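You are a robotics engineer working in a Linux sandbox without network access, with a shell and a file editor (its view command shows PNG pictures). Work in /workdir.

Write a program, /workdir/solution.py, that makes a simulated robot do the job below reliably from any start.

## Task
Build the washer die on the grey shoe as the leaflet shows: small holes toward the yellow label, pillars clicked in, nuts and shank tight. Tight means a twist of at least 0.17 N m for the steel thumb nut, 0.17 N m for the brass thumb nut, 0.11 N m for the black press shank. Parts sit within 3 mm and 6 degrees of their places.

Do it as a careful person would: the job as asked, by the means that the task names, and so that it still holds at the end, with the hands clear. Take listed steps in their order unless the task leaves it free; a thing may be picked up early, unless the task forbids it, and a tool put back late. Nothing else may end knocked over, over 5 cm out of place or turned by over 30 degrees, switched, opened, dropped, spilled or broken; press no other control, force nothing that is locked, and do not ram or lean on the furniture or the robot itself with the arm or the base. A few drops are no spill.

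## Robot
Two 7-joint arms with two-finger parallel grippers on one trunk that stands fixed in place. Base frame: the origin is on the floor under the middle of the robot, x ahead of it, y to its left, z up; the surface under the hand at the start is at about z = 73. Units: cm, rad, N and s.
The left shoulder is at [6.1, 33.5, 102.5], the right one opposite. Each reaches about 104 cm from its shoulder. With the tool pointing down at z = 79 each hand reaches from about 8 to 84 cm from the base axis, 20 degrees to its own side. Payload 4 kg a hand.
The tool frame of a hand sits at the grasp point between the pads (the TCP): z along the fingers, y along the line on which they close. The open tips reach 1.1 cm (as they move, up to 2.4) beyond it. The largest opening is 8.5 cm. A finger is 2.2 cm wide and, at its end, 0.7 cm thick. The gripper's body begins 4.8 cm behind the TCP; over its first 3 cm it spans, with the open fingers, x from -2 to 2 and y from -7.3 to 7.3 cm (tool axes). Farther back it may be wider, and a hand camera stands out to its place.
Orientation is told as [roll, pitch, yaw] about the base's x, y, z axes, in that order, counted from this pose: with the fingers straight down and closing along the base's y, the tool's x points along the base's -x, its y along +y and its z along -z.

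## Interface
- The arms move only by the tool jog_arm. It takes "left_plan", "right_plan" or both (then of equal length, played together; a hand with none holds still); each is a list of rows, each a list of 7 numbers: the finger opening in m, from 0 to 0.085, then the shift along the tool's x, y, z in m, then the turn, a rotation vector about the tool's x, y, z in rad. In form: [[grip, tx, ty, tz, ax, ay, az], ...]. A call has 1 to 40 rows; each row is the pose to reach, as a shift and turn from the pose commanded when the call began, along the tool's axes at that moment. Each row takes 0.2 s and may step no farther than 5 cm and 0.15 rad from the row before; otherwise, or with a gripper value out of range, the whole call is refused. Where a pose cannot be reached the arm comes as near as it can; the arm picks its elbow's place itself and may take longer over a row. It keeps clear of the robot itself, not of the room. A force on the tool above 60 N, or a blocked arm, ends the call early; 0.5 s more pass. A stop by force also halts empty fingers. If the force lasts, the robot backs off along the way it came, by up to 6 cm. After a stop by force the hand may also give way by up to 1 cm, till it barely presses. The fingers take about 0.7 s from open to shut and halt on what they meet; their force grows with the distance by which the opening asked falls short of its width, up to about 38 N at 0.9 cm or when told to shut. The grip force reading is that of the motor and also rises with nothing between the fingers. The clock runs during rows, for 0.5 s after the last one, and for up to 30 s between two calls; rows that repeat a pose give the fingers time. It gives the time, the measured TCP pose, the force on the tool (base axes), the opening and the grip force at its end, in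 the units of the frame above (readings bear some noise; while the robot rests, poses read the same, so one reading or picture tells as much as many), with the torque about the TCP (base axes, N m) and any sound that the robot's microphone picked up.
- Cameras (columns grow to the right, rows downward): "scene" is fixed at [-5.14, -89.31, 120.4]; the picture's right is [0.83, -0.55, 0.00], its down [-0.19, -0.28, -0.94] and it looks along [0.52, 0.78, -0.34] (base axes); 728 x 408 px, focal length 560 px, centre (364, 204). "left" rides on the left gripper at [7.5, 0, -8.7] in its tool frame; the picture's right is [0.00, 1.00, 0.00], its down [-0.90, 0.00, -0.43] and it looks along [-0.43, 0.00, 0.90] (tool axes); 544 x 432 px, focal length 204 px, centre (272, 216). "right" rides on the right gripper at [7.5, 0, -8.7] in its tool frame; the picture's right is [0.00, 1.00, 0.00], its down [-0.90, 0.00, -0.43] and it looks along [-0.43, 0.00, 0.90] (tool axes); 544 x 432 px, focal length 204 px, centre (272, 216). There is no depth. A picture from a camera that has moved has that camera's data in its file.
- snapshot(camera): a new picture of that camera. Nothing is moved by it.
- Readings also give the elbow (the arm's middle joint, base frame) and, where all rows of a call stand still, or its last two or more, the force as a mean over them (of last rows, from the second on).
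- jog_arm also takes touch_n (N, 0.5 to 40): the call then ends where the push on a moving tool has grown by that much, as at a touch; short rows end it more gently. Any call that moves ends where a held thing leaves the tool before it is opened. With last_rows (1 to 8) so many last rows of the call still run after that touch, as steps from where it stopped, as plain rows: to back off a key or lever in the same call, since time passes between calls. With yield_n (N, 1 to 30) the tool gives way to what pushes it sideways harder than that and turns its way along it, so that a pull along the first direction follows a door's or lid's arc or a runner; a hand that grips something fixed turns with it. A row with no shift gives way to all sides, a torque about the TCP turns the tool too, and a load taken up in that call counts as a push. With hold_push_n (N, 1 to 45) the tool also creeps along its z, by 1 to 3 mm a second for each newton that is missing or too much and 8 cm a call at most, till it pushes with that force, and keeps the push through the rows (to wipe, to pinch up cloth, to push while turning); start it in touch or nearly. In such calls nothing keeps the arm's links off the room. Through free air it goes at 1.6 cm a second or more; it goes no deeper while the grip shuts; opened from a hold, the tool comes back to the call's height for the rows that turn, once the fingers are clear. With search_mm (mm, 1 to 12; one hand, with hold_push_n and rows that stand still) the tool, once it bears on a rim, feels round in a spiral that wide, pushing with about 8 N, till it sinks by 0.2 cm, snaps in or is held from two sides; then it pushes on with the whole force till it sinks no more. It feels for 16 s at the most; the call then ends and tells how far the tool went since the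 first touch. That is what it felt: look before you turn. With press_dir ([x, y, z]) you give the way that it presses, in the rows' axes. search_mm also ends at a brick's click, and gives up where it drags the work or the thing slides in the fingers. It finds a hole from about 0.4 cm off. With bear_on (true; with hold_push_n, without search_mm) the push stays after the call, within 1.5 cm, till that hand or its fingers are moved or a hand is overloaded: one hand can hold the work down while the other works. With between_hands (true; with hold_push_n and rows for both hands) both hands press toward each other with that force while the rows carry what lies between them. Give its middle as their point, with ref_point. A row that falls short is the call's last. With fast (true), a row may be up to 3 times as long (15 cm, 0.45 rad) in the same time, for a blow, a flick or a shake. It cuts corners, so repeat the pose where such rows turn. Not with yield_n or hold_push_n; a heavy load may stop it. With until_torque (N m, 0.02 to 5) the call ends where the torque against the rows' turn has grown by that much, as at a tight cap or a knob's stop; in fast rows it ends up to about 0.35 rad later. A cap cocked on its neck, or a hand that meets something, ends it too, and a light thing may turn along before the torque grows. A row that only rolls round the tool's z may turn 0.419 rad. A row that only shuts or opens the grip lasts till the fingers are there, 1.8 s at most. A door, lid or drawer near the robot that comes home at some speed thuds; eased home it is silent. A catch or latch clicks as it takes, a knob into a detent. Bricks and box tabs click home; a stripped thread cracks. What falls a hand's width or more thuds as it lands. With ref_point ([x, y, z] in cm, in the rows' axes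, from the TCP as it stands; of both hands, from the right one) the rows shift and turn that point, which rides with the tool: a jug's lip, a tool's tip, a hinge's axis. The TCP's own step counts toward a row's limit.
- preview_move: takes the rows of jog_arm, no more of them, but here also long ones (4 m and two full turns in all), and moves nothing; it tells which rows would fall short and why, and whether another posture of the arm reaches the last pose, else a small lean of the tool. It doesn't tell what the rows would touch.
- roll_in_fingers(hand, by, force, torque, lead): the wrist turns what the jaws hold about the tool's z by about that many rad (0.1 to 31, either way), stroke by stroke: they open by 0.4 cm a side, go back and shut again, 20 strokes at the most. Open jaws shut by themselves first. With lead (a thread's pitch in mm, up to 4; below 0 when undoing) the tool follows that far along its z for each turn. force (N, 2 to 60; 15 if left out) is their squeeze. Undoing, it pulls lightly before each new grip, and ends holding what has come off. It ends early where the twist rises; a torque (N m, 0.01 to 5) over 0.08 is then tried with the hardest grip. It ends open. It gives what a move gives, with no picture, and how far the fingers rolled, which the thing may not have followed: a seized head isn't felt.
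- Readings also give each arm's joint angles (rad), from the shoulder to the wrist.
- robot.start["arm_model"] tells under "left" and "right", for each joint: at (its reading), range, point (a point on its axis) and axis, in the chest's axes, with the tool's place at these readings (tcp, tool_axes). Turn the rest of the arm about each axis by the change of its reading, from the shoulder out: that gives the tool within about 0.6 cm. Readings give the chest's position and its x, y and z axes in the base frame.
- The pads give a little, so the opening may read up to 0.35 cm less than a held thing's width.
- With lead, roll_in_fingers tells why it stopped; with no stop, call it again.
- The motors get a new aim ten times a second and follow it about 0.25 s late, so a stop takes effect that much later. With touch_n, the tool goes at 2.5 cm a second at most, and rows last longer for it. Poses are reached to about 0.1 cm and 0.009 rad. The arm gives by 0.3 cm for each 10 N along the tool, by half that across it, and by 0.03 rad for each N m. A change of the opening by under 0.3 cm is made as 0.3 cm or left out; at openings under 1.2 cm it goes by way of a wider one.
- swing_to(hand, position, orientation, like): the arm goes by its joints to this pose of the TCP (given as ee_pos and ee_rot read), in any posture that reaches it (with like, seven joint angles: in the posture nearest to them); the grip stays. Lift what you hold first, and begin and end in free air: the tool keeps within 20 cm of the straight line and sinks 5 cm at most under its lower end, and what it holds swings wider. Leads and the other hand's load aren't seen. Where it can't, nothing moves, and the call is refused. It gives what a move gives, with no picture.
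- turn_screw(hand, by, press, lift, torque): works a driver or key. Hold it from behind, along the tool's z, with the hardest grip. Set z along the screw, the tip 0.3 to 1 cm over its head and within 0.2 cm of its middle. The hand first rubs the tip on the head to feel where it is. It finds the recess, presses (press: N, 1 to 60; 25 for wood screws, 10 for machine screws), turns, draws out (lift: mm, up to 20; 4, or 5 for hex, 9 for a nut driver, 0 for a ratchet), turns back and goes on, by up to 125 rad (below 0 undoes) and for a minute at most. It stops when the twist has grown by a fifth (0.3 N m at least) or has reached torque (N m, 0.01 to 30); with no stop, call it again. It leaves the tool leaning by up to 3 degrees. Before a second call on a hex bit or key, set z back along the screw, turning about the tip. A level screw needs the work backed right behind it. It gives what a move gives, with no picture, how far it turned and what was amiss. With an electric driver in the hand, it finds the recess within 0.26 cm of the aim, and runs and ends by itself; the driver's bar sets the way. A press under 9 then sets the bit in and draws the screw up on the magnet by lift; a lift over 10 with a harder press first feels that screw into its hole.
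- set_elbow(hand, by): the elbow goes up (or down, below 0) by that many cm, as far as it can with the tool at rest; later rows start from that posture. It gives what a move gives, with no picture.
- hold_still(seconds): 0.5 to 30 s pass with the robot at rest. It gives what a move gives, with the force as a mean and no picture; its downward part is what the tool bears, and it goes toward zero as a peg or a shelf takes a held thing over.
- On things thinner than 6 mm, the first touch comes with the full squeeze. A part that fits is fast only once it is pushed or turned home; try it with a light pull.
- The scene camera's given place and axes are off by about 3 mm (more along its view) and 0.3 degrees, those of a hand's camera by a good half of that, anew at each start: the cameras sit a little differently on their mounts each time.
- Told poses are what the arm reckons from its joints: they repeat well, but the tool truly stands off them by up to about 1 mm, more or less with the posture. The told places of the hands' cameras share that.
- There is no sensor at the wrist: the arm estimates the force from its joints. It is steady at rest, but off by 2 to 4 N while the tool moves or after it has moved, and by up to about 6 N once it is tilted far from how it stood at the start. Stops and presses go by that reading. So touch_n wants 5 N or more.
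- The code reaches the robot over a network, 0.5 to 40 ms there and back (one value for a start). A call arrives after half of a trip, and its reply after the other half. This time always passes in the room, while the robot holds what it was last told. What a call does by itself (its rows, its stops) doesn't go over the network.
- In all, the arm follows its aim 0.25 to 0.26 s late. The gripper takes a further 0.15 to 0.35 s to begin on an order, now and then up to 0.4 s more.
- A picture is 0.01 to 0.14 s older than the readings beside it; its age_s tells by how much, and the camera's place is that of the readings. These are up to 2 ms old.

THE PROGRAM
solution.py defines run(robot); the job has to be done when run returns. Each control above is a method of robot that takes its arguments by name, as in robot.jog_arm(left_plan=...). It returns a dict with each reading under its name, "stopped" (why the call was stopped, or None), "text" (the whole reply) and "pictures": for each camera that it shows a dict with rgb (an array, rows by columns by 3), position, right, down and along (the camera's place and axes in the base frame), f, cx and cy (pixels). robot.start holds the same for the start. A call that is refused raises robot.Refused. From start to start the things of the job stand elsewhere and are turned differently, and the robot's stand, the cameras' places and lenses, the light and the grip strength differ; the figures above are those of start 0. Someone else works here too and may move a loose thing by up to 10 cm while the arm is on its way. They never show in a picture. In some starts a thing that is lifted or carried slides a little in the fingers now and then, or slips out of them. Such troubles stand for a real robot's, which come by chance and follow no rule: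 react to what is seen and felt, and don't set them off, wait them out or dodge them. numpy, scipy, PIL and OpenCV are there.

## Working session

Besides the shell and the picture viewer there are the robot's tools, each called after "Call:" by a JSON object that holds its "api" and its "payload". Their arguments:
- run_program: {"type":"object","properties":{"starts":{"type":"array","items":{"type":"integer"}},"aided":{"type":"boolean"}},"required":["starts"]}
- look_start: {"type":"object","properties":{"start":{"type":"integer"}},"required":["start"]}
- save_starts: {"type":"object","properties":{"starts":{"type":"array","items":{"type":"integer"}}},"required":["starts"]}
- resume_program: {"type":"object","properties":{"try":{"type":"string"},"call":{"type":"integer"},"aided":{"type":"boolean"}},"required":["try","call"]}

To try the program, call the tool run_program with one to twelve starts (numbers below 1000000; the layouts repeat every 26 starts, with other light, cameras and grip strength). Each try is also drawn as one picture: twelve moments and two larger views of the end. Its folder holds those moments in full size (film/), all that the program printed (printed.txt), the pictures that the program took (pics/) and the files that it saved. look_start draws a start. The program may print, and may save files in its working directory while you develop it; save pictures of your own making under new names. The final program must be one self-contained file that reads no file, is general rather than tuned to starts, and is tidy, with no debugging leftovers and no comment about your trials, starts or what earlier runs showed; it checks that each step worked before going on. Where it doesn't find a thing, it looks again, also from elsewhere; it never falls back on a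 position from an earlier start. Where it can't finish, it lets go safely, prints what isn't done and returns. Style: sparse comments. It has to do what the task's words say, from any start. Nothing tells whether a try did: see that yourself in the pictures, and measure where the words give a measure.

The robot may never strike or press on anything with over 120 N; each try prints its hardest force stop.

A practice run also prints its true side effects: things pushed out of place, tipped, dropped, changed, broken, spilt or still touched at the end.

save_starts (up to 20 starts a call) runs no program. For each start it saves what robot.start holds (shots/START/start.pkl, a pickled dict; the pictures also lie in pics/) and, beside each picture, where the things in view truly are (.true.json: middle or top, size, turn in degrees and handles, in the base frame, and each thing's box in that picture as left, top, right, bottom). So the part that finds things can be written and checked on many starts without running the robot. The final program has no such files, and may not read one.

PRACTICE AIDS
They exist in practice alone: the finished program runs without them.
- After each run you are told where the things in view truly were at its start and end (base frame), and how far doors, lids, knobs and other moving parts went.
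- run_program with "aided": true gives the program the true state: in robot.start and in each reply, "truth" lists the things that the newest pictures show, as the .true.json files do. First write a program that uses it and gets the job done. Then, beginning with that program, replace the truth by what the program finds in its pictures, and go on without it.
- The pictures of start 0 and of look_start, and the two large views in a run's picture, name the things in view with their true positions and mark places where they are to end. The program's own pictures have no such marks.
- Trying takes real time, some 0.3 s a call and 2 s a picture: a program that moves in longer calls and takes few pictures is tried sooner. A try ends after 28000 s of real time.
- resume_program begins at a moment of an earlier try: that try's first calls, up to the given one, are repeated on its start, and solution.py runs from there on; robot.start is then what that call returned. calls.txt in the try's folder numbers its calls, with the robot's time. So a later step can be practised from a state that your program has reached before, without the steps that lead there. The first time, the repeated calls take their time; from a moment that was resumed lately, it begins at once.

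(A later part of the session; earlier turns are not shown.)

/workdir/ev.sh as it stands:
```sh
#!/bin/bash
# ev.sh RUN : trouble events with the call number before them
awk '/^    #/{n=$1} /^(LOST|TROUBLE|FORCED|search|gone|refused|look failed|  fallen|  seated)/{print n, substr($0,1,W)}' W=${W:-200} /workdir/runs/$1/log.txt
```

```bash
cd /workdir && for s in 18 19 20 21 22 23 24; do echo "== $s"; W=150 ./ev.sh 015_start$s; done
```

```text
== 18
#175 LOST the large die ring slipped out
#186 search 15 [<large die ring [42.36 11.84 73.6 ] tilt 0 yaw 0.0 s 0.77>] missing []
#264 LOST the stripper plate slipped out
#276 search 15 [<stripper plate [49.53 12.27 73.5 ] tilt 0 yaw -85.7 s 0.77>] missing []
#365 LOST the steel thumb nut slipped out
#373 search 15 [<steel thumb nut [38.43  5.76 73.7 ] tilt 0 yaw 0.0 s 0.62>] missing []
== 19
#359   fallen [<steel thumb nut [66.58 10.27 79.66] tilt 110 yaw -107.4 s 0.19>, <steel thumb nut [66.02 -0.83 73.57] tilt 23 yaw 0.9 s 0.13>, <steel thumb
#359   seated? [<steel thumb nut [67.12 18.1  78.7 ] tilt 0 yaw -89.9 s -0.07>]
#359 search 15 [] missing ['steel thumb nut', 'die spring', 'press shank']
#369   fallen [<steel thumb nut [81.36 -5.72 83.26] tilt 21 yaw -4.1 s 0.21>, <steel thumb nut [66.71 10.22 79.62] tilt 75 yaw 70.7 s 0.20>, <steel thumb n
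#369   seated? [<steel thumb nut [67.12 18.1  78.67] tilt 0 yaw -89.9 s -0.04>]
#369 search 24 [] missing ['steel thumb nut', 'die spring', 'press shank']
#475   fallen [<steel thumb nut [ 80.09 -35.9   74.45] tilt 64 yaw 74.2 s 0.06>, <steel thumb nut [67.09 18.44 78.77] tilt 24 yaw -3.4 s 0.01>, <steel thum
#475   seated? [<steel thumb nut [67.12 18.1  78.67] tilt 0 yaw -89.9 s -0.04>]
#475 search 200 [<steel thumb nut [52.2   2.93 73.7 ] tilt 0 yaw -0.0 s 0.25>] missing ['die spring', 'press shank']
== 20
== 21
#237 TROUBLE the small die ring did not go in
== 22
#606 LOST the punch plate is not in its place
#616   fallen [<punch plate [57.51  6.31 83.28] tilt 19 yaw 92.0 s 0.03>]
#616   seated? [<punch plate [57.28  8.96 82.21] tilt 0 yaw -90.1 s 0.38>]
#616 search 15 [] missing ['punch plate']
#626   fallen [<punch plate [57.51  6.26 83.22] tilt 19 yaw 92.3 s 0.06>, <punch plate [57.17  6.43 83.33] tilt 18 yaw 87.1 s 0.03>]
#626   seated? [<punch plate [57.25  8.97 82.21] tilt 0 yaw -90.1 s 0.40>]
#626 search 24 [] missing ['punch plate']
#718   fallen [<punch plate [80.91  9.75 75.68] tilt 27 yaw 74.7 s 0.04>, <punch plate [77.48  1.57 75.5 ] tilt 12 yaw 77.3 s 0.03>, <punch plate [80.87  9
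#718   seated? [<punch plate [57.25  8.97 82.21] tilt 0 yaw -90.1 s 0.40>]
#718 search 200 [] missing ['punch plate']
#729   fallen []
#729   seated? [<punch plate [57.25  8.94 82.3 ] tilt 0 yaw -90.1 s 0.39>]
#729 search 15 [] missing ['punch plate']
#740   fallen []
#740   seated? [<punch plate [57.27  8.96 82.23] tilt 0 yaw -90.1 s 0.41>]
#740 search 24 [] missing ['punch plate']
#832   fallen [<punch plate [78.74 -0.41 75.95] tilt 16 yaw 79.5 s 0.03>, <punch plate [78.65 -0.02 75.71] tilt 14 yaw 80.2 s 0.01>]
#832   seated? [<punch plate [57.27  8.96 82.23] tilt 0 yaw -90.1 s 0.41>]
#832 search 200 [] missing ['punch plate']
== 23
#254 LOST the stripper plate slipped out
#261 search 15 [<stripper plate [44.95 40.78 73.5 ] tilt 0 yaw 7.1 s 0.77>] missing []
#324 LOST the steel thumb nut slipped out
#336   fallen [<steel thumb nut [69.05  1.12 73.72] tilt 9 yaw 0.2 s 0.53>, <steel thumb nut [69.05  1.12 73.72] tilt 9 yaw 0.1 s 0.52>, <steel thumb nut [
#336   seated? [<steel thumb nut [62.29 18.09 78.82] tilt 0 yaw -90.1 s -0.07>]
#336 search 15 [<steel thumb nut [69.05  1.12 73.72] tilt 9 yaw 0.2 s 0.53>] missing []
#738 LOST the brass thumb nut slipped out
#751 search 15 [<brass thumb nut [61.19 -3.13 74.6 ] tilt 0 yaw 0.0 s 0.66>] missing []
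== 24
#683 LOST the spacer plate seems out of reach
#695 search 15 [<spacer plate [76.92 19.03 73.4 ] tilt 0 yaw -91.4 s 0.76>] missing []
#695 LOST the spacer plate seems out of reach
#706 search 15 [<spacer plate [76.94 19.04 73.4 ] tilt 0 yaw -91.4 s 0.77>] missing []
```

```bash
cd /workdir && cat src/k_plan.py src/i_grasp.py
```

```text
# ---------------------------------------------------------------- planning

@dataclasses.dataclass(eq=False)
class Seat:
    """A part's place in the shoe's frame, and how the part gets there."""

    kind: Kind
    x: float
    y: float
    z: float
    entry: float  # how far over its place the part first meets the work
    base: Kind = SHOE  # what it is lined up with
    rim: float = 0.0  # a surface that the fingers must stay above
    catch: float = 0.0  # how far over its place a thread or a snap holds it up
    push: float = 0.0
    torque: float = 0.0
    pitch: float = 1.25
    thing: Thing = None
    done: bool = False
    fell_in: bool = False

    def pose(self, shoe, above=0.0):
        return Thing(self.kind, shoe.R, shoe.world(vec(self.x, self.y, self.z + above)))

    def cocked(self, shoe):
        """Poses of a turned part that is caught askew in the seat's mouth."""
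        axes = [R[0] for R in flat(30, 2 * PI) if self.kind.round]
        if self.kind in RINGS:
            return [self.pose(shoe, 0.6).tilted(angle * axis) for axis in axes for angle in (0.55, PI / 2)]
        foot = self.pose(shoe, self.entry - 0.3).t
        return [Thing(self.kind, turn(angle * axis), foot) for axis in axes for angle in (0.12, 0.24, 0.36)]

    def fill(self, shoe):
        self.thing = self.pose(shoe)
        self.thing.fitted = True
        return self.thing

    def takes(self, thing, shoe):
        """Whether a part lies in this seat, or so that a push will put it there."""
        place = self.pose(shoe)
        off, R = place.local(thing.middle) - thing.solid.middle, place.R.T @ thing.R
        upright = (abs(R[2, 2]) if self.kind.two_ended else R[2, 2]) > 0.99
        in_line = self.kind.round or (abs(R[0, 0]) if self.kind is TOP else R[0, 0]) > 0.99
        low = -0.3 < off[2] < (0.8 if self.push else 0.3)
        return thing.kind is self.kind and not self.torque and upright and in_line and low and np.hypot(*off[:2]) < 0.25

    def stop(self, grasp):
        """How far over its place the part has to be let go."""
        return max(0.0, self.rim + 0.12 - self.z - grasp.low)


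def leaflet_steps():
    def both(kind, x, *args, **options):
        return [Seat(kind, side * x, 0, *args, **options) for side in (1, -1)]

    return [[Seat(DIE, 0, 0, 2.2, 3.1)],
            [Seat(LARGE_RING, 0, LARGE_Y, 2.2, 1.2, DIE, rim=3.4, push=12)],
            [Seat(SMALL_RING, 0, SMALL_Y, 2.2, 1.2, DIE, rim=3.4, push=12)],
            [Seat(STRIPPER, 0, 0, 3.4, 1.9)],
            both(STEEL_NUT, STUD_X, 4.4, 1.0, catch=0.75, torque=0.24),
            both(PILLAR, PILLAR_X, 0.6, 1.6, catch=0.13, push=45),
            both(SPRING, PILLAR_X, 2.2, 8.4),
            both(BUSH, PILLAR_X, 6.2, 4.4),
            [Seat(HOLDER, 0, 0, 6.8, 3.35)],
            [Seat(LARGE_PUNCH, 0, LARGE_Y, 3.9, 4.1, HOLDER, rim=8.0)],
            [Seat(SMALL_PUNCH, 0, SMALL_Y, 3.9, 4.1, HOLDER, rim=8.0)],
            [Seat(SPACER, 0, 0, 8.0, 3.0, HOLDER)],
            [Seat(TOP, 0, 0, 8.8, 2.2, HOLDER)],
            both(BRASS_NUT, STUD_X, 10.0, 1.0, TOP, catch=0.75, torque=0.24),
            [Seat(SHANK, 0, 0, 9.08, 0.92, TOP, catch=0.47, torque=0.16, pitch=1.5)]]


@dataclasses.dataclass
class Move:
    cost: float
    arm: Arm
    grasp: Grasp
    thing: Thing
    stance: Thing
    play: float
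    target: Thing
    release: float
    seat: Seat = None


LOOK_RISE = 6.5
PICK_PLAY = (1.8, 1.1, 0.6)
RELEASE_PLAY = (0.9, 0.5)


class Planner(Worker):
    """Chooses which arm takes which part, how, and where to."""

    def __init__(self, robot):
        super().__init__(robot)
        self.shunned = []

    def plan_fitting(self, thing, seat):
        """The best way to take a part straight to its seat; None if there is none."""
        relief, best = Relief(self.scene.others(thing)), None
        sources, targets = stances(thing), stances(seat.pose(self.scene.shoe))
        for grasp in grasps(thing.kind):
            stop = seat.stop(grasp)
            if best and grasp.cost > best.cost - 0.3:
                break
            if abs(grasp.slant) > thing.kind.slant or stop > min(1.4, seat.entry - 0.35):
                continue
            if seat.torque and (grasp.across or grasp.low < 0.3):
                continue
            above = [t.moved(UP * stop) for t in targets]
            for arm in self.arms:
                rise = seat.entry + grasp.hover - stop
                there, target, release = best_stance(arm, grasp, above, relief, rise, RELEASE_PLAY)
                if target is not None:
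                    target = target.moved(-UP * stop)
                    here, stance, play = best_stance(arm, grasp, sources, relief, LOOK_RISE, PICK_PLAY)
                    cost = grasp.cost + here + there + 0.2 * (arm is not self.active)
                    if stance is not None and (best is None or cost < best.cost):
                        best = Move(cost, arm, grasp, thing, stance, play, target, release, seat)
        return best

    def free_spots(self, thing, takers):
        """Roomy places on the table that these arms reach from straight above, the handiest first."""
        grid = np.stack(np.meshgrid(np.arange(34, 64, 2.0), np.arange(-40, 41, 2.0), [TABLE]), -1).reshape(-1, 3)
        space = np.min([np.minimum.reduce([t.distance(grid + UP * h, False) for h in (0.5, 2.5)])
                        for t in self.scene.others(thing)], axis=0) - (0 if thing.kind.round else thing.solid.radius - 3)
        reach = np.min([np.linalg.norm((grid - arm.kin.shoulder)[:, :2], axis=1) for arm in takers], axis=0)
        cost = 3 * np.maximum(0, 9 - space) + 0.1 * np.linalg.norm(grid - thing.middle, axis=1)
        cost += 0.1 * np.linalg.norm(grid - self.scene.shoe.t, axis=1) + np.maximum(0, reach - 60)
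        good = (space > 3.5) & (reach < 66)
        spots = []
        for spot in grid[good][np.argsort(cost[good])]:
            if all(np.linalg.norm(spot - s) > 7 for s in spots + self.shunned):
                spots.append(spot)
        return spots[:5]

    def plan_setting(self, thing, takers):
        """The best way to stand a part on a free spot, or else to lay it there."""
        relief, kind = Relief(self.scene.others(thing)), thing.kind
        spots = self.free_spots(thing, takers)
        ways = [(thing, flat(15, 2 * PI))]
        if kind.round and thing.tilt > 1:
            ways.append((thing, [R @ rot_y(PI / 2) @ rot_z(a) for R in flat(30, 2 * PI) if R[0, 0] < -0.4
                                 for a in (0, PI)]))
        elif not thing.level:
            ways += [(thing.righted(share), ways[0][1]) for share in (0.35, 0.7, 1)]
        ways += [(thing.moved(UP * shallower), ways[0][1]) for shallower in (0.2, 0.45)]
        for source, attitudes in ways:
            best, sources = None, stances(source)
            for grasp, arm in itertools.product(grasps(kind), self.arms):
                if best and grasp.cost > best.cost - 1.0:
                    break
                here, stance, play = best_stance(arm, grasp, sources, relief, LOOK_RISE, PICK_PLAY)
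                if stance is not None:
                    there, target, release = self.best_spot(arm, grasp, thing, attitudes, spots, relief)
                    cost = grasp.cost + here + there
                    if target is not None and (best is None or cost < best.cost):
                        best = Move(cost, arm, grasp, thing, stance, play, target, release)
            if best:
                return best
        return None

    def best_spot(self, arm, grasp, thing, attitudes, spots, relief):
        kind = thing.kind
        for n, spot in enumerate(spots):
            poses = [Thing(kind, R, spot - UP * (kind.solid.points @ R[2]).min()) for R in attitudes]
            poses = poses if kind.round else [t for t in poses if not clash(t, self.scene.others(thing))]
            cost, target, release = best_stance(arm, grasp, poses, relief, 4, RELEASE_PLAY)
            if target is not None:
                return cost + 0.3 * n, target, release
        return np.inf, None, 0

    def in_the_way(self, thing, seat):
        """A loose part that lies on this one or on its seat."""
        seated = seat.pose(self.scene.shoe)
        for other in self.scene.loose():
            p = other.world(other.solid.points)
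            for below in (thing, seated) if other is not thing else ():
                flat_p = np.c_[p[:, :2], np.full(len(p), below.middle[2])]
                over = below.distance(flat_p, False) < (0.3 if below is seated else -0.1)
                if over.any() and (p[over, 2].min() > below.middle[2] if below is thing else p[:, 2].max() > seated.t[2]):
                    return other
        return None

    def next_move(self, seats):
        """Fits a part if that can be done in one go, else moves it, or what hinders it, to a free spot."""
        things = [t for t in self.scene.loose() if t.kind is seats[0].kind]
        blocker = self.in_the_way(things[0], seats[0])
        if blocker is None or len(things) > 1:
            direct = [self.plan_fitting(t, s) for t in things for s in seats
                      if t.level and self.in_the_way(t, s) is None]
            if any(direct):
                return min(filter(None, direct), key=lambda m: m.cost)
        if blocker:
            return self.plan_setting(blocker, self.arms)
        over = seats[0].pose(self.scene.shoe).t + UP * (seats[0].entry + seats[0].kind.hold + 5)
        takers = [arm for arm in self.arms if arm.kin.reaches(over, DOWN)] or self.arms
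        moves = [self.plan_setting(t, takers) for t in things]
        if any(moves):
            return min(filter(None, moves), key=lambda m: m.cost)
        near = sorted((t for t in self.scene.loose() if t not in things and not self.in_the_way(t, seats[0])),
                      key=lambda t: np.linalg.norm(t.middle - things[0].middle))
        return next(filter(None, (self.plan_setting(t, self.arms) for t in near[:3]
                                  if np.linalg.norm(t.middle - things[0].middle) < 14)), None)


# ---------------------------------------------------------------- grasps

SPINS = np.arange(24) * PI / 12
MOST_LEAN = 1.0


def box_points(box, pitch):
    sides = [np.linspace(a, b, int(np.ceil(abs(b - a) / pitch)) + 1) for a, b in np.reshape(box, (3, 2))]
    p = np.stack(np.meshgrid(*sides), -1).reshape(-1, 3)
    return p[((p == p.min(0)) | (p == p.max(0))).any(1)]


@functools.lru_cache(None)
def hand_points(width):
    """Points on the fingers and on the rest of the hand, in the tool's frame."""
    y, tip = width / 2, tip_length(width)
    fingers = [(-1.1, 1.1, y, y + 0.7, tip - 0.6, tip), (-1.1, 1.1, y, y + 1.3, tip - 3.9, tip - 0.6)]
    body = [(-1.4, 1.4, y + 0.5, y + 3.1, tip - 5.5, tip - 3.9), (-1.9, 1.9, 0, y / 2 + 5, -7.8, -4.8),
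            (-1.9, 1.9, 4, 7.1, -9.8, -6.3), (-3.8, 3.8, 0, 3.8, -14, -7.8), (6.3, 9.9, 0, 2.3, -12, -8.1),
            (-5.3, -3, 0, 2, -12, -8.5)]
    wrist = [(-4.7, 4.7, 0, 4.7, -36, -14), (4.7, 8, 0, 4.5, -20, -16)]
    halves = ([box_points(b, 0.35) for b in fingers],
              [box_points(b, 0.9) for b in body] + [box_points(b, 2.4) for b in wrist])
    return [np.vstack(half + [p * (1, -1, 1) for p in half]) for half in halves]


def room(p, R, widths, relief):
    """The margin that the hand keeps when it comes straight down to a pose; 0 if it would touch."""
    fingers, body = (np.vstack([hand_points(round(w, 1))[k] for w in widths]) @ R.T + p for k in (0, 1))
    kept = 0
    for margin in (0.12, 0.35, 0.7):
        if (fingers[:, 2] < relief.at(fingers, margin) + 0.1).any():
            break
        if (body[:, 2] < relief.at(body, margin + 0.4) + 0.4).any():
            break
        kept = margin
    return kept


class Grasp:
    """The tool's pose in a part's frame, set by a point of the pads that lies on the part's axis."""

    def __init__(self, kind, slant, across, depth, height, cost, yaw=0.0):
        self.kind, self.slant, self.across, self.cost = kind, slant, across, cost
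        self.R = tool_axes(yaw, slant)
        self.width, self.contact = 5.4, 1.0
        if kind.round:
            z = np.arange(0.025, kind.height, 0.05)
            x, _, down = (np.outer(z - height, UP) @ self.R + (across, 0, -depth)).T
            radii = sum(r * ((z >= z0) & (z < z1)) for _, _, r, z0, z1 in kind.solid.rods)
            on_pads = (np.abs(x) < 1.1) & (down < 0) & (down > -3.7)
            self.width = 2 * radii[(np.abs(x) < 1.2) & (down < 0.1)].max(initial=0.4)
            self.contact = 0.05 * (on_pads & (2 * radii > self.width - 0.01)).sum()
        self.t = UP * height - self.R @ vec(across, 0, tip_length(self.width) - depth)
        self.low = height - depth * np.cos(slant) - 1.1 * np.sin(abs(slant)) + across * np.sin(slant)
        self.slack = 0.8 * min(3.5, kind.height - self.low)  # how far the part can slide down and stay held
        self.hover = max(2.5, self.slack + 0.8)

    def on(self, thing):
        return thing.world(self.t), thing.R @ self.R

    def part(self, p, R):
        """The part as it sits in a tool at this pose."""
        axes = R @ self.R.T
        return Thing(self.kind, axes, p - axes @ self.t)


@functools.lru_cache(None)
def grasps(kind):
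    """All ways to hold a kind, the best first."""
    found = []
    if not kind.round:
        for yaw, slant, across in itertools.product((0, PI), (0, 0.2, -0.2, 0.35, -0.35), (0, 1, -1, 2, -2)):
            height = kind.hold + (1.1 - across * np.sign(slant)) * np.sin(abs(slant))
            found.append(Grasp(kind, slant, across, 0, height, 5 * abs(slant) + abs(across), yaw))
            if not slant:
                found.append(Grasp(kind, 0, across, 0, kind.height - 0.48, 1.5 + abs(across), yaw))
        return sorted(found, key=lambda g: g.cost)
    for across, rise in itertools.product((0, 0.35, -0.35, 0.7, -0.7), (0, 0.3, -0.3, -1.0)):
        if 0.15 <= kind.hold + rise <= kind.height - 0.35:
            found.append(Grasp(kind, 0, across, 0, kind.hold + rise, 3 * abs(across) + 2 * abs(rise)))
    pads = [(0.5, 0.3), (0.3, 0.7), (0, 0.3), (-0.3, 0.25), (-0.7, 0.25)]
    for slant, sign in itertools.product((0.25, 0.5, 0.68, 0.85, 1.2, PI / 2, 1.9, 2.4), (1, -1)):
        for n, (forward, depth) in enumerate(pads):
            heights = [kind.hold + depth * np.cos(slant) + (1.1 - forward) * np.sin(slant), 0.62 * kind.height]
            if slant > 1:
                heights = kind.height * (vec(0.5, 0.72, 0.3, 0.92) if slant < 2 else vec(0.35))
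            for m, height in enumerate(heights):
                cost = 0.5 + 2.5 * slant + 0.15 * n + 0.5 * m
                found.append(Grasp(kind, sign * slant, sign * forward, depth, height, cost))
    for grasp in found:
        grasp.cost += 1.5 * max(0, 0.8 - grasp.contact)
    return sorted((g for g in found if g.contact > 0.29), key=lambda g: g.cost)


def stances(thing):
    """The poses of a part that are the same to look at; in the first its y axis is level."""
    if not thing.kind.round:
        return [thing.spun(a) for a in ((0, PI) if thing.kind is TOP else (0,))]
    ends = [thing, thing.reversed()] if thing.kind.two_ended else [thing]
    ends = [t for t in ends if t.R[2, 2] > -0.5 or not t.kind.two_ended]
    return [t.spun(a + (np.arctan2(t.R[2, 1], t.R[2, 0]) if abs(t.R[2, 2]) < 0.999 else -t.yaw))
            for t in ends for a in SPINS]


def best_stance(arm, grasp, poses, relief, rise, play):
    """Of a part's poses the one at which the arm holds it best: cost, pose, room for the fingers."""
    best = np.inf, None, 0
    for pose in poses:
        p, R = grasp.on(pose)
        if R[2, 2] > -np.cos(MOST_LEAN) or abs(R[2, 1]) > 0.55:
            continue
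        if not (arm.kin.reaches(p, R) and arm.kin.reaches(p + UP * rise, R)):
            continue
        cost, gap = np.inf, 0
        for wider in play:
            margin = room(p, R, (grasp.width, min(OPEN, grasp.width + wider)), relief)
            if margin:
                cost, gap = min((cost, gap), (2.5 * (0.7 - margin) + 0.6 * (play[0] - wider) + 4 * abs(R[2, 1]), wider))
            if margin == 0.7:
                break
        if cost < best[0]:
            low, comfort = arm.kin.posture(p, R)
            high, more = arm.kin.posture(p + UP * rise, R, low)
            cost += 0.5 * (comfort + more)
            if cost < best[0] and np.abs(low - high).max() < 1.0:
                best = cost, pose, gap
    return best
```

```bash
cd /workdir && cat src/j_robot.py
```

```text
# ---------------------------------------------------------------- moving and looking

AREA = (22, -64), (101, 58)


class Worker:
    """Moves the arms clear of the known things and keeps the scene up to date."""

    def __init__(self, robot):
        self.arms = [Arm(robot, 'left'), Arm(robot, 'right')]
        self.active = None
        self.scene = Scene()

    def use(self, arm):
        if self.active not in (None, arm):
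            self.park(self.active)
        self.active = arm

    def park(self, arm):
        self.go(arm, vec(34, 46 * arm.kin.sign, 100), tool_axes(arm.kin.sign))

    def outline(self, arm, width=0.0):
        """Points on the hand and its load, in the tool's frame."""
        points = np.vstack(hand_points(round(max(arm.width, arm.grip, width), 1)))[::2]
        if arm.load:
            part = arm.load.part(np.zeros(3), np.eye(3))
            edges = part.world(part.solid.points)
            points = np.vstack([points, edges, edges - arm.load.slack * arm.axes[2]])
        return points

    def shortfall(self, points, p, R, gap):
        """How much higher these points of a tool have to be to keep a gap over everything."""
        world = points @ R.T + p
        return max(0.0, (Relief(self.scene.things).at(world, 0.6) + gap - world[:, 2]).max())

    def open_hand(self, arm, width=OPEN):
        """Sets the empty fingers, first rising as far as they need for it."""
        if abs(arm.width - width) > 0.5:
            points = np.vstack([self.outline(arm), self.outline(arm, width)])
            rise = self.shortfall(points, arm.pos, arm.axes, 0.6)
            if rise:
                arm.lift(rise + 0.2)
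            arm.fingers(width)

    def go(self, arm, p, R):
        """Rises, swings over and comes down, no higher than is needed to clear everything."""
        points, relief = self.outline(arm), Relief(self.scene.things)
        unseen = [k for k in self.scene.missing() if not (arm.load and arm.load.kind is k)]
        levels = [z for z in (3.5, 7.2, 12.7, 17, 24) if all(z > k.height + 1.5 for k in unseen)]

        def raised(p, R, level):
            rise = max(0, level - p[2] - (points @ R[2]).min())
            return next((p + UP * r for r in np.linspace(rise, 0, 9) if arm.kin.reaches(p + UP * r, R)), p)

        def clearance(q0, legs):
            gap = np.inf
            for _, _, q1 in legs:
                for share in np.linspace(0, 1, 3 + int(np.abs(q1 - q0).max() / 0.06)):
                    tcp, tool = arm.kin.forward(q0 + share * (q1 - q0))[:2]
                    world = points @ tool.T + tcp
                    gap = min(gap, (world[:, 2] - relief.at(world, 1.0)).min())
                q0 = q1
            return gap

        best = 0.3, None, None
        for level, via in itertools.product(TABLE + vec(*levels), (False, True)):
            start, end = raised(arm.aim, arm.aim_axes, level), raised(p, R, level)
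            q0, q1 = arm.kin.polish(arm.joints, start, arm.aim_axes), arm.kin.posture(end, R, arm.joints)[0]
            if q1 is None:
                continue
            stops = [(start, arm.aim_axes, q0), (end, R, arm.kin.polish(q1, end, R))]
            if via:
                inward = unit((arm.kin.shoulder - (start + end) / 2) * (1, 1, 0))
                q = (q0 + q1) / 2
                tool = arm.kin.forward(q)[1]
                middle = raised((start + end) / 2 + 8 * inward, tool, level + 2)
                stops.insert(1, (middle, tool, arm.kin.polish(q, middle, tool)))
                if not arm.kin.reaches(middle, tool) or not arm.kin.within(stops[1][2]):
                    continue
            legs = [leg for a, b in zip(stops, stops[1:]) for leg in arm.legs(a[0], a[2], *b)]
            gap = clearance(q0, legs)
            if gap > best[0]:
                best = gap, start, legs
            if gap > 1.3:
                break
        _, start, legs = best
        if legs is None:
            raise Trouble(f'no clear way for the {arm.side} arm')
        if start[2] > arm.aim[2] + 0.2:
            arm.lift(start[2] - arm.pos[2], 3)
        for leg in legs:
            arm.swing(*leg)
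        if arm.aim[2] > p[2] + 0.2:
            arm.move(p, step=3)

    def viewpoint(self, arm, point, distance, headings, relief):
        """The best clear pose from which the arm's camera looks down on a point: cost, place, axes."""
        options = []
        for heading, lean in itertools.product(headings, (0, -0.25, -0.5, -0.8, 0.25, 0.5)):
            R = tool_axes(heading, lean)
            ray = R @ vec(-0.34, 0, 0.94)
            p = point - distance * ray - R @ CAMERA
            if arm.kin.reaches(p + UP, R):
                options.append((abs(lean) + 3 * (1 + ray[2]), p, R))
        best = np.inf, None, None
        for cost, p, R in sorted(options, key=lambda o: o[0]):
            world = np.vstack(hand_points(OPEN)) @ R.T + p
            if cost < best[0] and (world[:, 2] - relief.at(world, 1.5)).min() > 1.8:
                cost += 0.2 * arm.kin.posture(p, R, arm.joints)[1]
                best = min(best, (cost, p, R), key=lambda o: o[0])
        return best

    def look_at(self, point, distance=19, arms=None, heading=None):
        """A picture of a point, if possible from about this heading; None if no arm gets there."""
        relief = Relief(self.scene.things)
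        headings = SPINS[::2] if heading is None else heading + vec(0, -0.5, 0.5)
        for reach in (distance, distance + 6, distance + 13):
            options = [(*self.viewpoint(arm, point, reach, headings, relief), arm)
                       for arm in arms or self.arms]
            cost, p, R, arm = min(options, key=lambda o: o[0] + 0.35 * (o[3] is not self.active))
            if p is not None:
                try:
                    self.use(arm)
                    self.open_hand(arm)
                    self.go(arm, p, R)
                    return arm.look()
                except Trouble as trouble:
                    log('look failed', trouble)  #DBG
                    continue
        return None

    def look_round(self, point, count, distance=19):
        """Pictures of a point from several sides."""
        views = [self.look_at(point, distance)]
        first = 0 if views[0] is None else np.arctan2(*(point - views[0].eye)[1::-1])
        for turn_by in (1.8, -1.8, PI):
            if sum(v is not None for v in views) < count:
                views.append(self.look_at(point, distance, heading=first + turn_by))
        return [v for v in views if v is not None]

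    def overview(self, height):
        """Pictures of the near table, taken from higher than anything on it."""
        views = []
        for arm in self.arms:
            self.park(arm)
        for arm in self.arms:
            self.use(arm)
            self.open_hand(arm)
            sign = arm.kin.sign
            rows = [(35, 0, (46, 30, 14, -2)), (52, sign * PI / 2, (-14, 1, 16, 31, 46)), (61, 0, (46, 32, 18, 6))]
            for x, yaw, ys in rows:
                R = tool_axes(yaw)
                for y in ys:
                    p = vec(x, sign * y - 2, height) - R @ CAMERA
                    if arm.kin.posture(p, R)[0] is not None:
                        self.go(arm, p, R)
                        views.append(arm.look())
        return views

    def survey(self):
        scene, mounts = self.scene, [arm.mount for arm in self.arms]
        views = []
        for height in (102, 110):
            views += self.overview(height)
            if scene.find_fixtures(Plan(views, *AREA), mounts):
                break
        else:
            raise Stuck('the shoe with its label, or the board, was not found')
        log('fixtures', scene.things)  #DBG
        for arm in self.arms[::-1]:
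            side = scene.shoe.middle + (0, -3 * arm.kin.sign, 0)
            views += [self.look_at(side, 27, [arm], a * arm.kin.sign) for a in (0, PI / 2, PI, -PI / 2)]
        views += self.far_side()
        views = [v for v in views if v is not None]
        calibrate([scene.shoe, scene.board], views, mounts)
        found = scene.find(Plan(views, *AREA))
        calibrate([t for t in scene.things if t.level and t.score > 0.55 or t is scene.shoe], views, mounts)
        log('mounts', np.round(mounts, 4).tolist(), scene.shoe)  #DBG
        self.make_sure(views, found)
        return views

    def far_side(self):
        relief, views = Relief(self.scene.things), []
        for x, ys in ((78, (48, 32, 16, 0, -16, -32, -48)), (91, (-48, -32, -16, 0, 16, 32, 48))):
            for y in ys:
                around = vec(x, y, 0) + np.array([(0, 0, 0), (-6, 0, 0), (0, 6, 0), (0, -6, 0)])
                clear = around[relief.at(around, 2.0) < TABLE + 3]
                if len(clear):
                    views.append(self.look_at(clear[0] + UP * TABLE, 31))
        return views

    def make_sure(self, views, found, known=(), area=AREA, least=0.3):
        """Looks closely at faint new finds and at the likeliest places of what is missing."""
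        scene, seen = self.scene, []
        for _ in range(3):
            faint = [t for t in scene.loose() if t.score < 0.47 and t not in known]
            for kind in scene.missing():
                likely = [t for t in found if t.kind is kind and t.score > 0.12 and not clash(t, scene.things)]
                faint += sorted(likely, key=lambda t: -t.score)[:2]
            log('faint', faint, 'missing', [k.name for k in scene.missing()])  #DBG
            fresh = []
            for thing in faint:
                if all(np.linalg.norm(thing.middle - p) > 4 for p in seen):
                    seen.append(thing.middle)
                    fresh += self.look_round(thing.middle, 2, 21)
            if not fresh:
                return
            views += fresh
            scene.things = scene.others(*faint)
            found = scene.find(Plan(views, *area), faint, least)

    def search(self, near, kind, seats):
        """Looks for a part that is not where it was: round that place and in its seats, then everywhere."""
        scene, views, near = self.scene, [], vec(*near[:2], TABLE + 1)
        scene.dropped[kind] = near
        ring = [near + 11 * R[0] for R in flat(72, 2 * PI)]
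        for span, least in ((15, 0.32), (24, 0.3), (200, 0.2)):
            if span == 15:
                views += self.look_round(near, 3, 27)
                if seats and np.linalg.norm(near - scene.shoe.t) < 20:
                    views += self.look_round(np.mean([seat.pose(scene.shoe).middle for seat in seats], axis=0), 2, 21)
            elif span == 24:
                views += [self.look_at(np.clip(p, (28, -56, 0), (96, 54, 99)), 28) for p in ring]
            else:
                views += self.overview(104) + self.far_side()
            views = [v for v in views if v is not None]
            area = np.maximum(near[:2] - span, AREA[0]), np.minimum(near[:2] + span, AREA[1])
            self.forget_moved(views)
            known = list(scene.things)
            found = scene.find(Plan(views, *area))
            if not any(t.kind is kind and t.score > 0.55 for t in scene.others(*known)):
                scene.things = [t for t in scene.things if t in known or t.kind is not kind]
                found += scene.find_fallen(kind, views, *area, [t for seat in seats for t in seat.cocked(scene.shoe)])
                seated = scene.find_seated([seat.pose(scene.shoe, seat.catch) for seat in seats], views)
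                scene.accept([t for t in found + seated if t.kind is kind], least)
                known += seated
            log('search', span, scene.others(*known), 'missing', [k.name for k in scene.missing()])  #DBG
            self.make_sure(views, [t for t in found if t.score > least - 0.1], known, area, least)
            if not scene.missing([kind]):
                return

    def forget_moved(self, views, keep=None):
        """Follows loose things that were nudged; drops and gives those that close pictures no longer show."""
        gone, things = [], self.scene.things
        for thing in self.scene.loose():
            close = [v for v in nearest_views(views, thing.middle, 3) if np.linalg.norm(v.eye - thing.middle) < 33
                     and len(seen_edges(thing, v, things)[0]) > 0.8 * len(thing.solid.edges(thing.local(v.eye))[0])]
            if close and thing is not keep:
                stayed = fit(thing.copy(), close, things, (3, 2), (0.3, 0.3, 0))
                nudged = fit(thing.copy(), close, things, (10, 8, 5, 3, 2))
                score = agreement(stayed, close, things)
                if likeness(nudged, close, things) > max(0.45, score + 0.2):
                    log('nudged', thing, nudged)  #DBG
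                    thing.R, thing.t = nudged.R, nudged.t
                elif score < min(0.17, 0.25 * thing.score):
                    gone.append(thing)
        self.scene.things = self.scene.others(*gone)
        self.scene.dropped.update((t.kind, t.middle) for t in gone)
        if gone:  #DBG
            log('gone', gone)  #DBG
        return gone
```

```bash
cd /workdir && awk '/#555 /{p=1} p' runs/015_start13/log.txt | cut -c1-220 | head -60; sed -n 1,255p src/d_arm.py | sed -n 1,110p
```

```text
    #555 3040s l jog_a {'touch_n': 6} [57.5  16.96 83.17] F [ 1.5 -1.8  3.6] T [0.07 0.18 0.09] w 2.21 t 1405 
  feel 0  left 0.01 xy [ 0.05 -0.02] yaw 0.06
    #556 3043s l jog_a  [57.49 16.97 83.17] F [ 2.6 -2.6  2.5] T [0.06 0.14 0.07] w 2.21 t 1406 
    #557 3045s l jog_a  [57.44 17.03 83.09] F [ 1.2 -1.6  1.5] T [0.13 0.11 0.05] w 3.17 t 1407 
    #558 3047s l jog_a  [57.4  16.99 87.43] F [ 0.4 -1.7 -0.8] T [0.08 0.08 0.02] w 3.17 t 1409 
  checkpoint 558 rss 284
    #559 3049s l jog_a  [57.4  16.99 87.42] F [ 0.5 -1.7 -0.7] T [0.1  0.08 0.  ] w 8.47 t 1411 
    #560 look left [50.23 14.95 96.3 ]
  sits guide bush [ 0.02 -0.04 -0.21] tilt 2.26 agr 0.58
  checkpoint 560 rss 284
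MOVE <punch plate [77.51 40.17 75.1 ] tilt 0 yaw 0.2 s 0.81> left seat cost 2.36 slant 0 across 2 low 0.2 play 1.8
    #561 3059s l swing  [75.54 40.16 81.69] F [ 1.1 -0.7  0.4] T [ 0.1   0.11 -0.02] w 8.47 t 1418 
    #562 look left [82.96 40.24 90.57]
  seen <punch plate [77.41 40.14 75.1 ] tilt 0 yaw 0.2 s 0.89> moved [-0.1  -0.04 -0.  ]
    #563 3061s l jog_a  [75.4  40.16 79.88] F [ 1.  -1.1  0.3] T [ 0.03  0.14 -0.03] w 7.2 t 1419 
    #564 3065s l jog_a {'touch_n': 6} [75.41 40.16 75.18] F [ 0.5 -1.3  1. ] T [0.28 0.   0.14] w 7.2 t 1422 
    #565 3068s l jog_a  [75.4  40.12 75.17] F [ 0.5 -0.5  1.5] T [-0.06  0.45  0.13] w 5.4 t 1424 
  gripped 5.4 off [-0.01  0.01  0.04]
    #566 look left [82.82 40.24 84.02]
    #567 3072s l jog_a  [75.41 40.16 77.65] F [ 1.4 -1.1 -3.1] T [ 0.04  0.31 -0.25] w 5.4 t 1426 
TROUBLE no clear way for the left arm
  checkpoint 567 rss 284
    #568 3075s l jog_a  [75.36 40.13 85.95] F [ 0.8 -1.6 -0.4] T [ 0.17  0.02 -0.01] w 0.96 t 1428 stopped in row 3 (left hand): the held thing left the tool; the commanded pose is now the measured one
LOST the punch plate slipped out
  checkpoint 568 rss 284
    #569 3078s l jog_a  [75.36 40.19 85.94] F [ 0.8 -1.9  0.5] T [ 0.28 -0.02  0.02] w 8.52 t 1430 
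    #570 3080s l swing  [72.88 40.19 90.57] F [-0.4 -0.7  0.3] T [ 0.15 -0.05 -0.15] w 8.52 t 1432 
    #571 look left [ 77.93  40.32 100.97]
    #572 3087s l swing  [74.89 37.74 90.55] F [ 0.3 -1.9  1.1] T [0.17 0.   0.02] w 8.52 t 1437 
    #573 look left [ 75.83  42.67 100.95]
    #574 3094s l swing  [74.67 40.11 90.57] F [ 0.5 -2.   0.2] T [ 0.23  0.05 -0.07] w 8.52 t 1442 
    #575 3100s l swing  [74.57 42.54 90.52] F [ 0.6 -0.3  0.7] T [-0.03  0.06 -0.11] w 8.52 t 1447 
    #576 look left [ 76.34  37.85 100.96]
search 15 [<punch plate [77.6 40.2 75.1] tilt 0 yaw 0.4 s 0.87>] missing []
faint [] missing []
  checkpoint 576 rss 284
MOVE <punch plate [77.6 40.2 75.1] tilt 0 yaw 0.4 s 0.87> left seat cost 2.38 slant 0 across 2 low 0.2 play 1.8
    #577 3109s l swing  [75.56 40.2  81.66] F [ 1.3 -0.8  1. ] T [-0.17  0.21 -0.01] w 8.52 t 1453 
    #578 look left [82.96 40.39 90.55]
  seen <punch plate [77.52 40.2  75.1 ] tilt 0 yaw 0.4 s 0.88> moved [-0.08 -0.    0.  ]
    #579 3111s l jog_a  [75.45 40.19 79.86] F [ 0.8 -1.3  0.8] T [ 0.09  0.1  -0.02] w 7.25 t 1454 
    #580 3115s l jog_a {'touch_n': 6} [75.53 40.17 75.2 ] F [ 1.  -1.1  2.2] T [0.09 0.13 0.05] w 7.25 t 1457 
    #581 3120s l jog_a  [75.53 40.17 75.19] F [ 1.3 -0.9  2.1] T [0.07 0.07 0.09] w 5.4 t 1459 
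  gripped 5.4 off [0.01 0.02 0.02]
    #582 look left [82.9  40.35 84.05]
    #583 3124s l jog_a  [75.47 40.21 77.67] F [ 2.  -1.  -2.5] T [ 0.14  0.36 -0.24] w 5.4 t 1461 
TROUBLE no clear way for the left arm
  checkpoint 583 rss 284
TROUBLE no clear way for the left arm
  checkpoint 583 rss 284
TROUBLE no clear way for the left arm
  checkpoint 583 rss 284
TROUBLE no clear way for the left arm
  checkpoint 583 rss 284
TROUBLE no clear way for the left arm
  checkpoint 583 rss 284
TROUBLE no clear way for the left arm
  checkpoint 583 rss 284
TROUBLE no clear way for the left arm
  checkpoint 583 rss 284
# ---------------------------------------------------------------- arms

DOWN = np.diag([-1.0, 1.0, -1.0])
CAMERA = vec(7.5, 0, -8.7)
OPEN = 8.5


def tool_axes(yaw, lean=0.0):
    """Fingers down, leaning toward the heading yaw by lean; the camera trails the heading."""
    return rot_z(yaw) @ rot_y(-lean) @ DOWN


def tip_length(width):
    return float(np.interp(width, [0, 1.2, 2.4, 4, 5.4, 7, 8.5], [2.4, 2.43, 2.38, 2.25, 2.01, 1.62, 1.08]))


class Kinematics:
    def __init__(self, start, side):
        model = start['arm_model'][side]
        chest, axes = np.array(start['chest position'], float), np.array(start['chest axes'], float).T
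        self.at, self.range = np.array(model['at']), np.array(model['range'])
        self.points = np.array(model['point']) @ axes.T + chest
        self.axes = unit(np.array(model['axis']) @ axes.T)
        self.tcp = axes @ np.array(model['tcp']) + chest
        self.tool = Rotation.from_matrix(axes @ np.array(model['tool_axes']).T).as_matrix()
        self.sign = 1 if side == 'left' else -1
        tcp, self.upright_tool, points, axes = self.forward(np.zeros(7))
        self.senses = np.sign(axes.sum(1))
        self.shoulder = vec(*points[0, :2], points[1, 2])
        self.upper, self.fore, self.wrist = np.diff([*points[[1, 3, 5], 2], tcp[2]])

    def forward(self, q):
        R, t, points, axes = np.eye(3), np.zeros(3), [], []
        for r, p, a in zip(turn(self.axes * (q - self.at)[:, None]), self.points, self.axes):
            points.append(R @ p + t)
            axes.append(R @ a)
            t, R = t + R @ (p - r @ p), R @ r
        return R @ self.tcp + t, R @ self.tool, np.array(points), np.array(axes)

    def polish(self, q, p, R):
        for _ in range(4):
            tcp, tool, points, axes = self.forward(q)
            J = np.vstack([np.cross(axes, tcp - points).T / 30, axes.T])
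            error = np.r_[(p - tcp) / 30, Rotation.from_matrix(R @ tool.T).as_rotvec()]
            q = q + J.T @ np.linalg.solve(J @ J.T + 1e-4 * np.eye(6), error)
        return q

    def within(self, q):
        return bool(np.all((q > self.range[:, 0] + 0.05) & (q < self.range[:, 1] - 0.05)))

    def reaches(self, p, R):
        return 30 < np.linalg.norm(p - self.wrist * R[:, 2] - self.shoulder) < 71.3

    def posture(self, p, R, near=None):
        """The most comfortable joint angles for a pose and their cost; None if out of reach."""
        line = p - self.wrist * R[:, 2] - self.shoulder
        d = np.linalg.norm(line)
        if not self.reaches(p, R):
            return None, np.inf
        line = line / d
        foot = (self.upper ** 2 - self.fore ** 2 + d * d) / (2 * d)
        up = unit(UP - line * line[2])
        out = np.cross(up, line) * self.sign
        best = None, np.inf
        for swivel in (0.4, 0.1, 0.7, 1.0, -0.2, 1.3):
            elbow = foot * line + np.sqrt(self.upper ** 2 - foot ** 2) * (np.cos(swivel) * up + np.sin(swivel) * out)
            angles, frame = [], np.eye(3)
            for link in (elbow, d * line - elbow, R[:, 2]):
                x, y, z = unit(link) @ frame
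                angles += [np.arctan2(y, x), np.arccos(np.clip(z, -1, 1))]
                frame = frame @ rot_z(angles[-2]) @ rot_y(angles[-1])
            rest = frame.T @ R @ self.upright_tool.T
            angles = np.array(angles + [np.arctan2(rest[1, 0], rest[0, 0])])
            for flip in (0, 1):
                q = wrap((angles + flip * vec(0, 0, 0, 0, PI, -2 * angles[5], PI)) * self.senses)
                room = np.minimum(q - self.range[:, 0], self.range[:, 1] - q)
                if room.min() < 0.12 or abs(q[5]) < 0.25 or q[1] < 0.12 or elbow[2] < -5:
                    continue
                cost = (swivel - 0.4) ** 2 + (np.maximum(0.5 - room, 0) ** 2).sum() * 6
                cost += max(0, d - 68) * 0.15 + max(0, abs(q[4]) - 1.6) + max(0, 0.5 - abs(q[5]))
                if near is not None:
                    cost += 0.05 * np.abs(q - near).sum()
                if cost < best[1]:
                    best = q, cost
            if best[1] < 0.05:
                break
        return best


class Trouble(Exception):
    """A step went wrong in a way that a new attempt may mend."""


class Lost(Trouble):
    """A part is not where it was thought to be."""

    def __init__(self, why, kind, near):
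        super().__init__(f'the {kind.name} {why}')
        self.kind, self.near = kind, near


class Stuck(Exception):
    """The job cannot go on."""


class Arm:
    """One arm. aim and aim_axes follow the commanded pose, pos and axes the measured one."""

    GIVE = 0.085  # cm for each N
```

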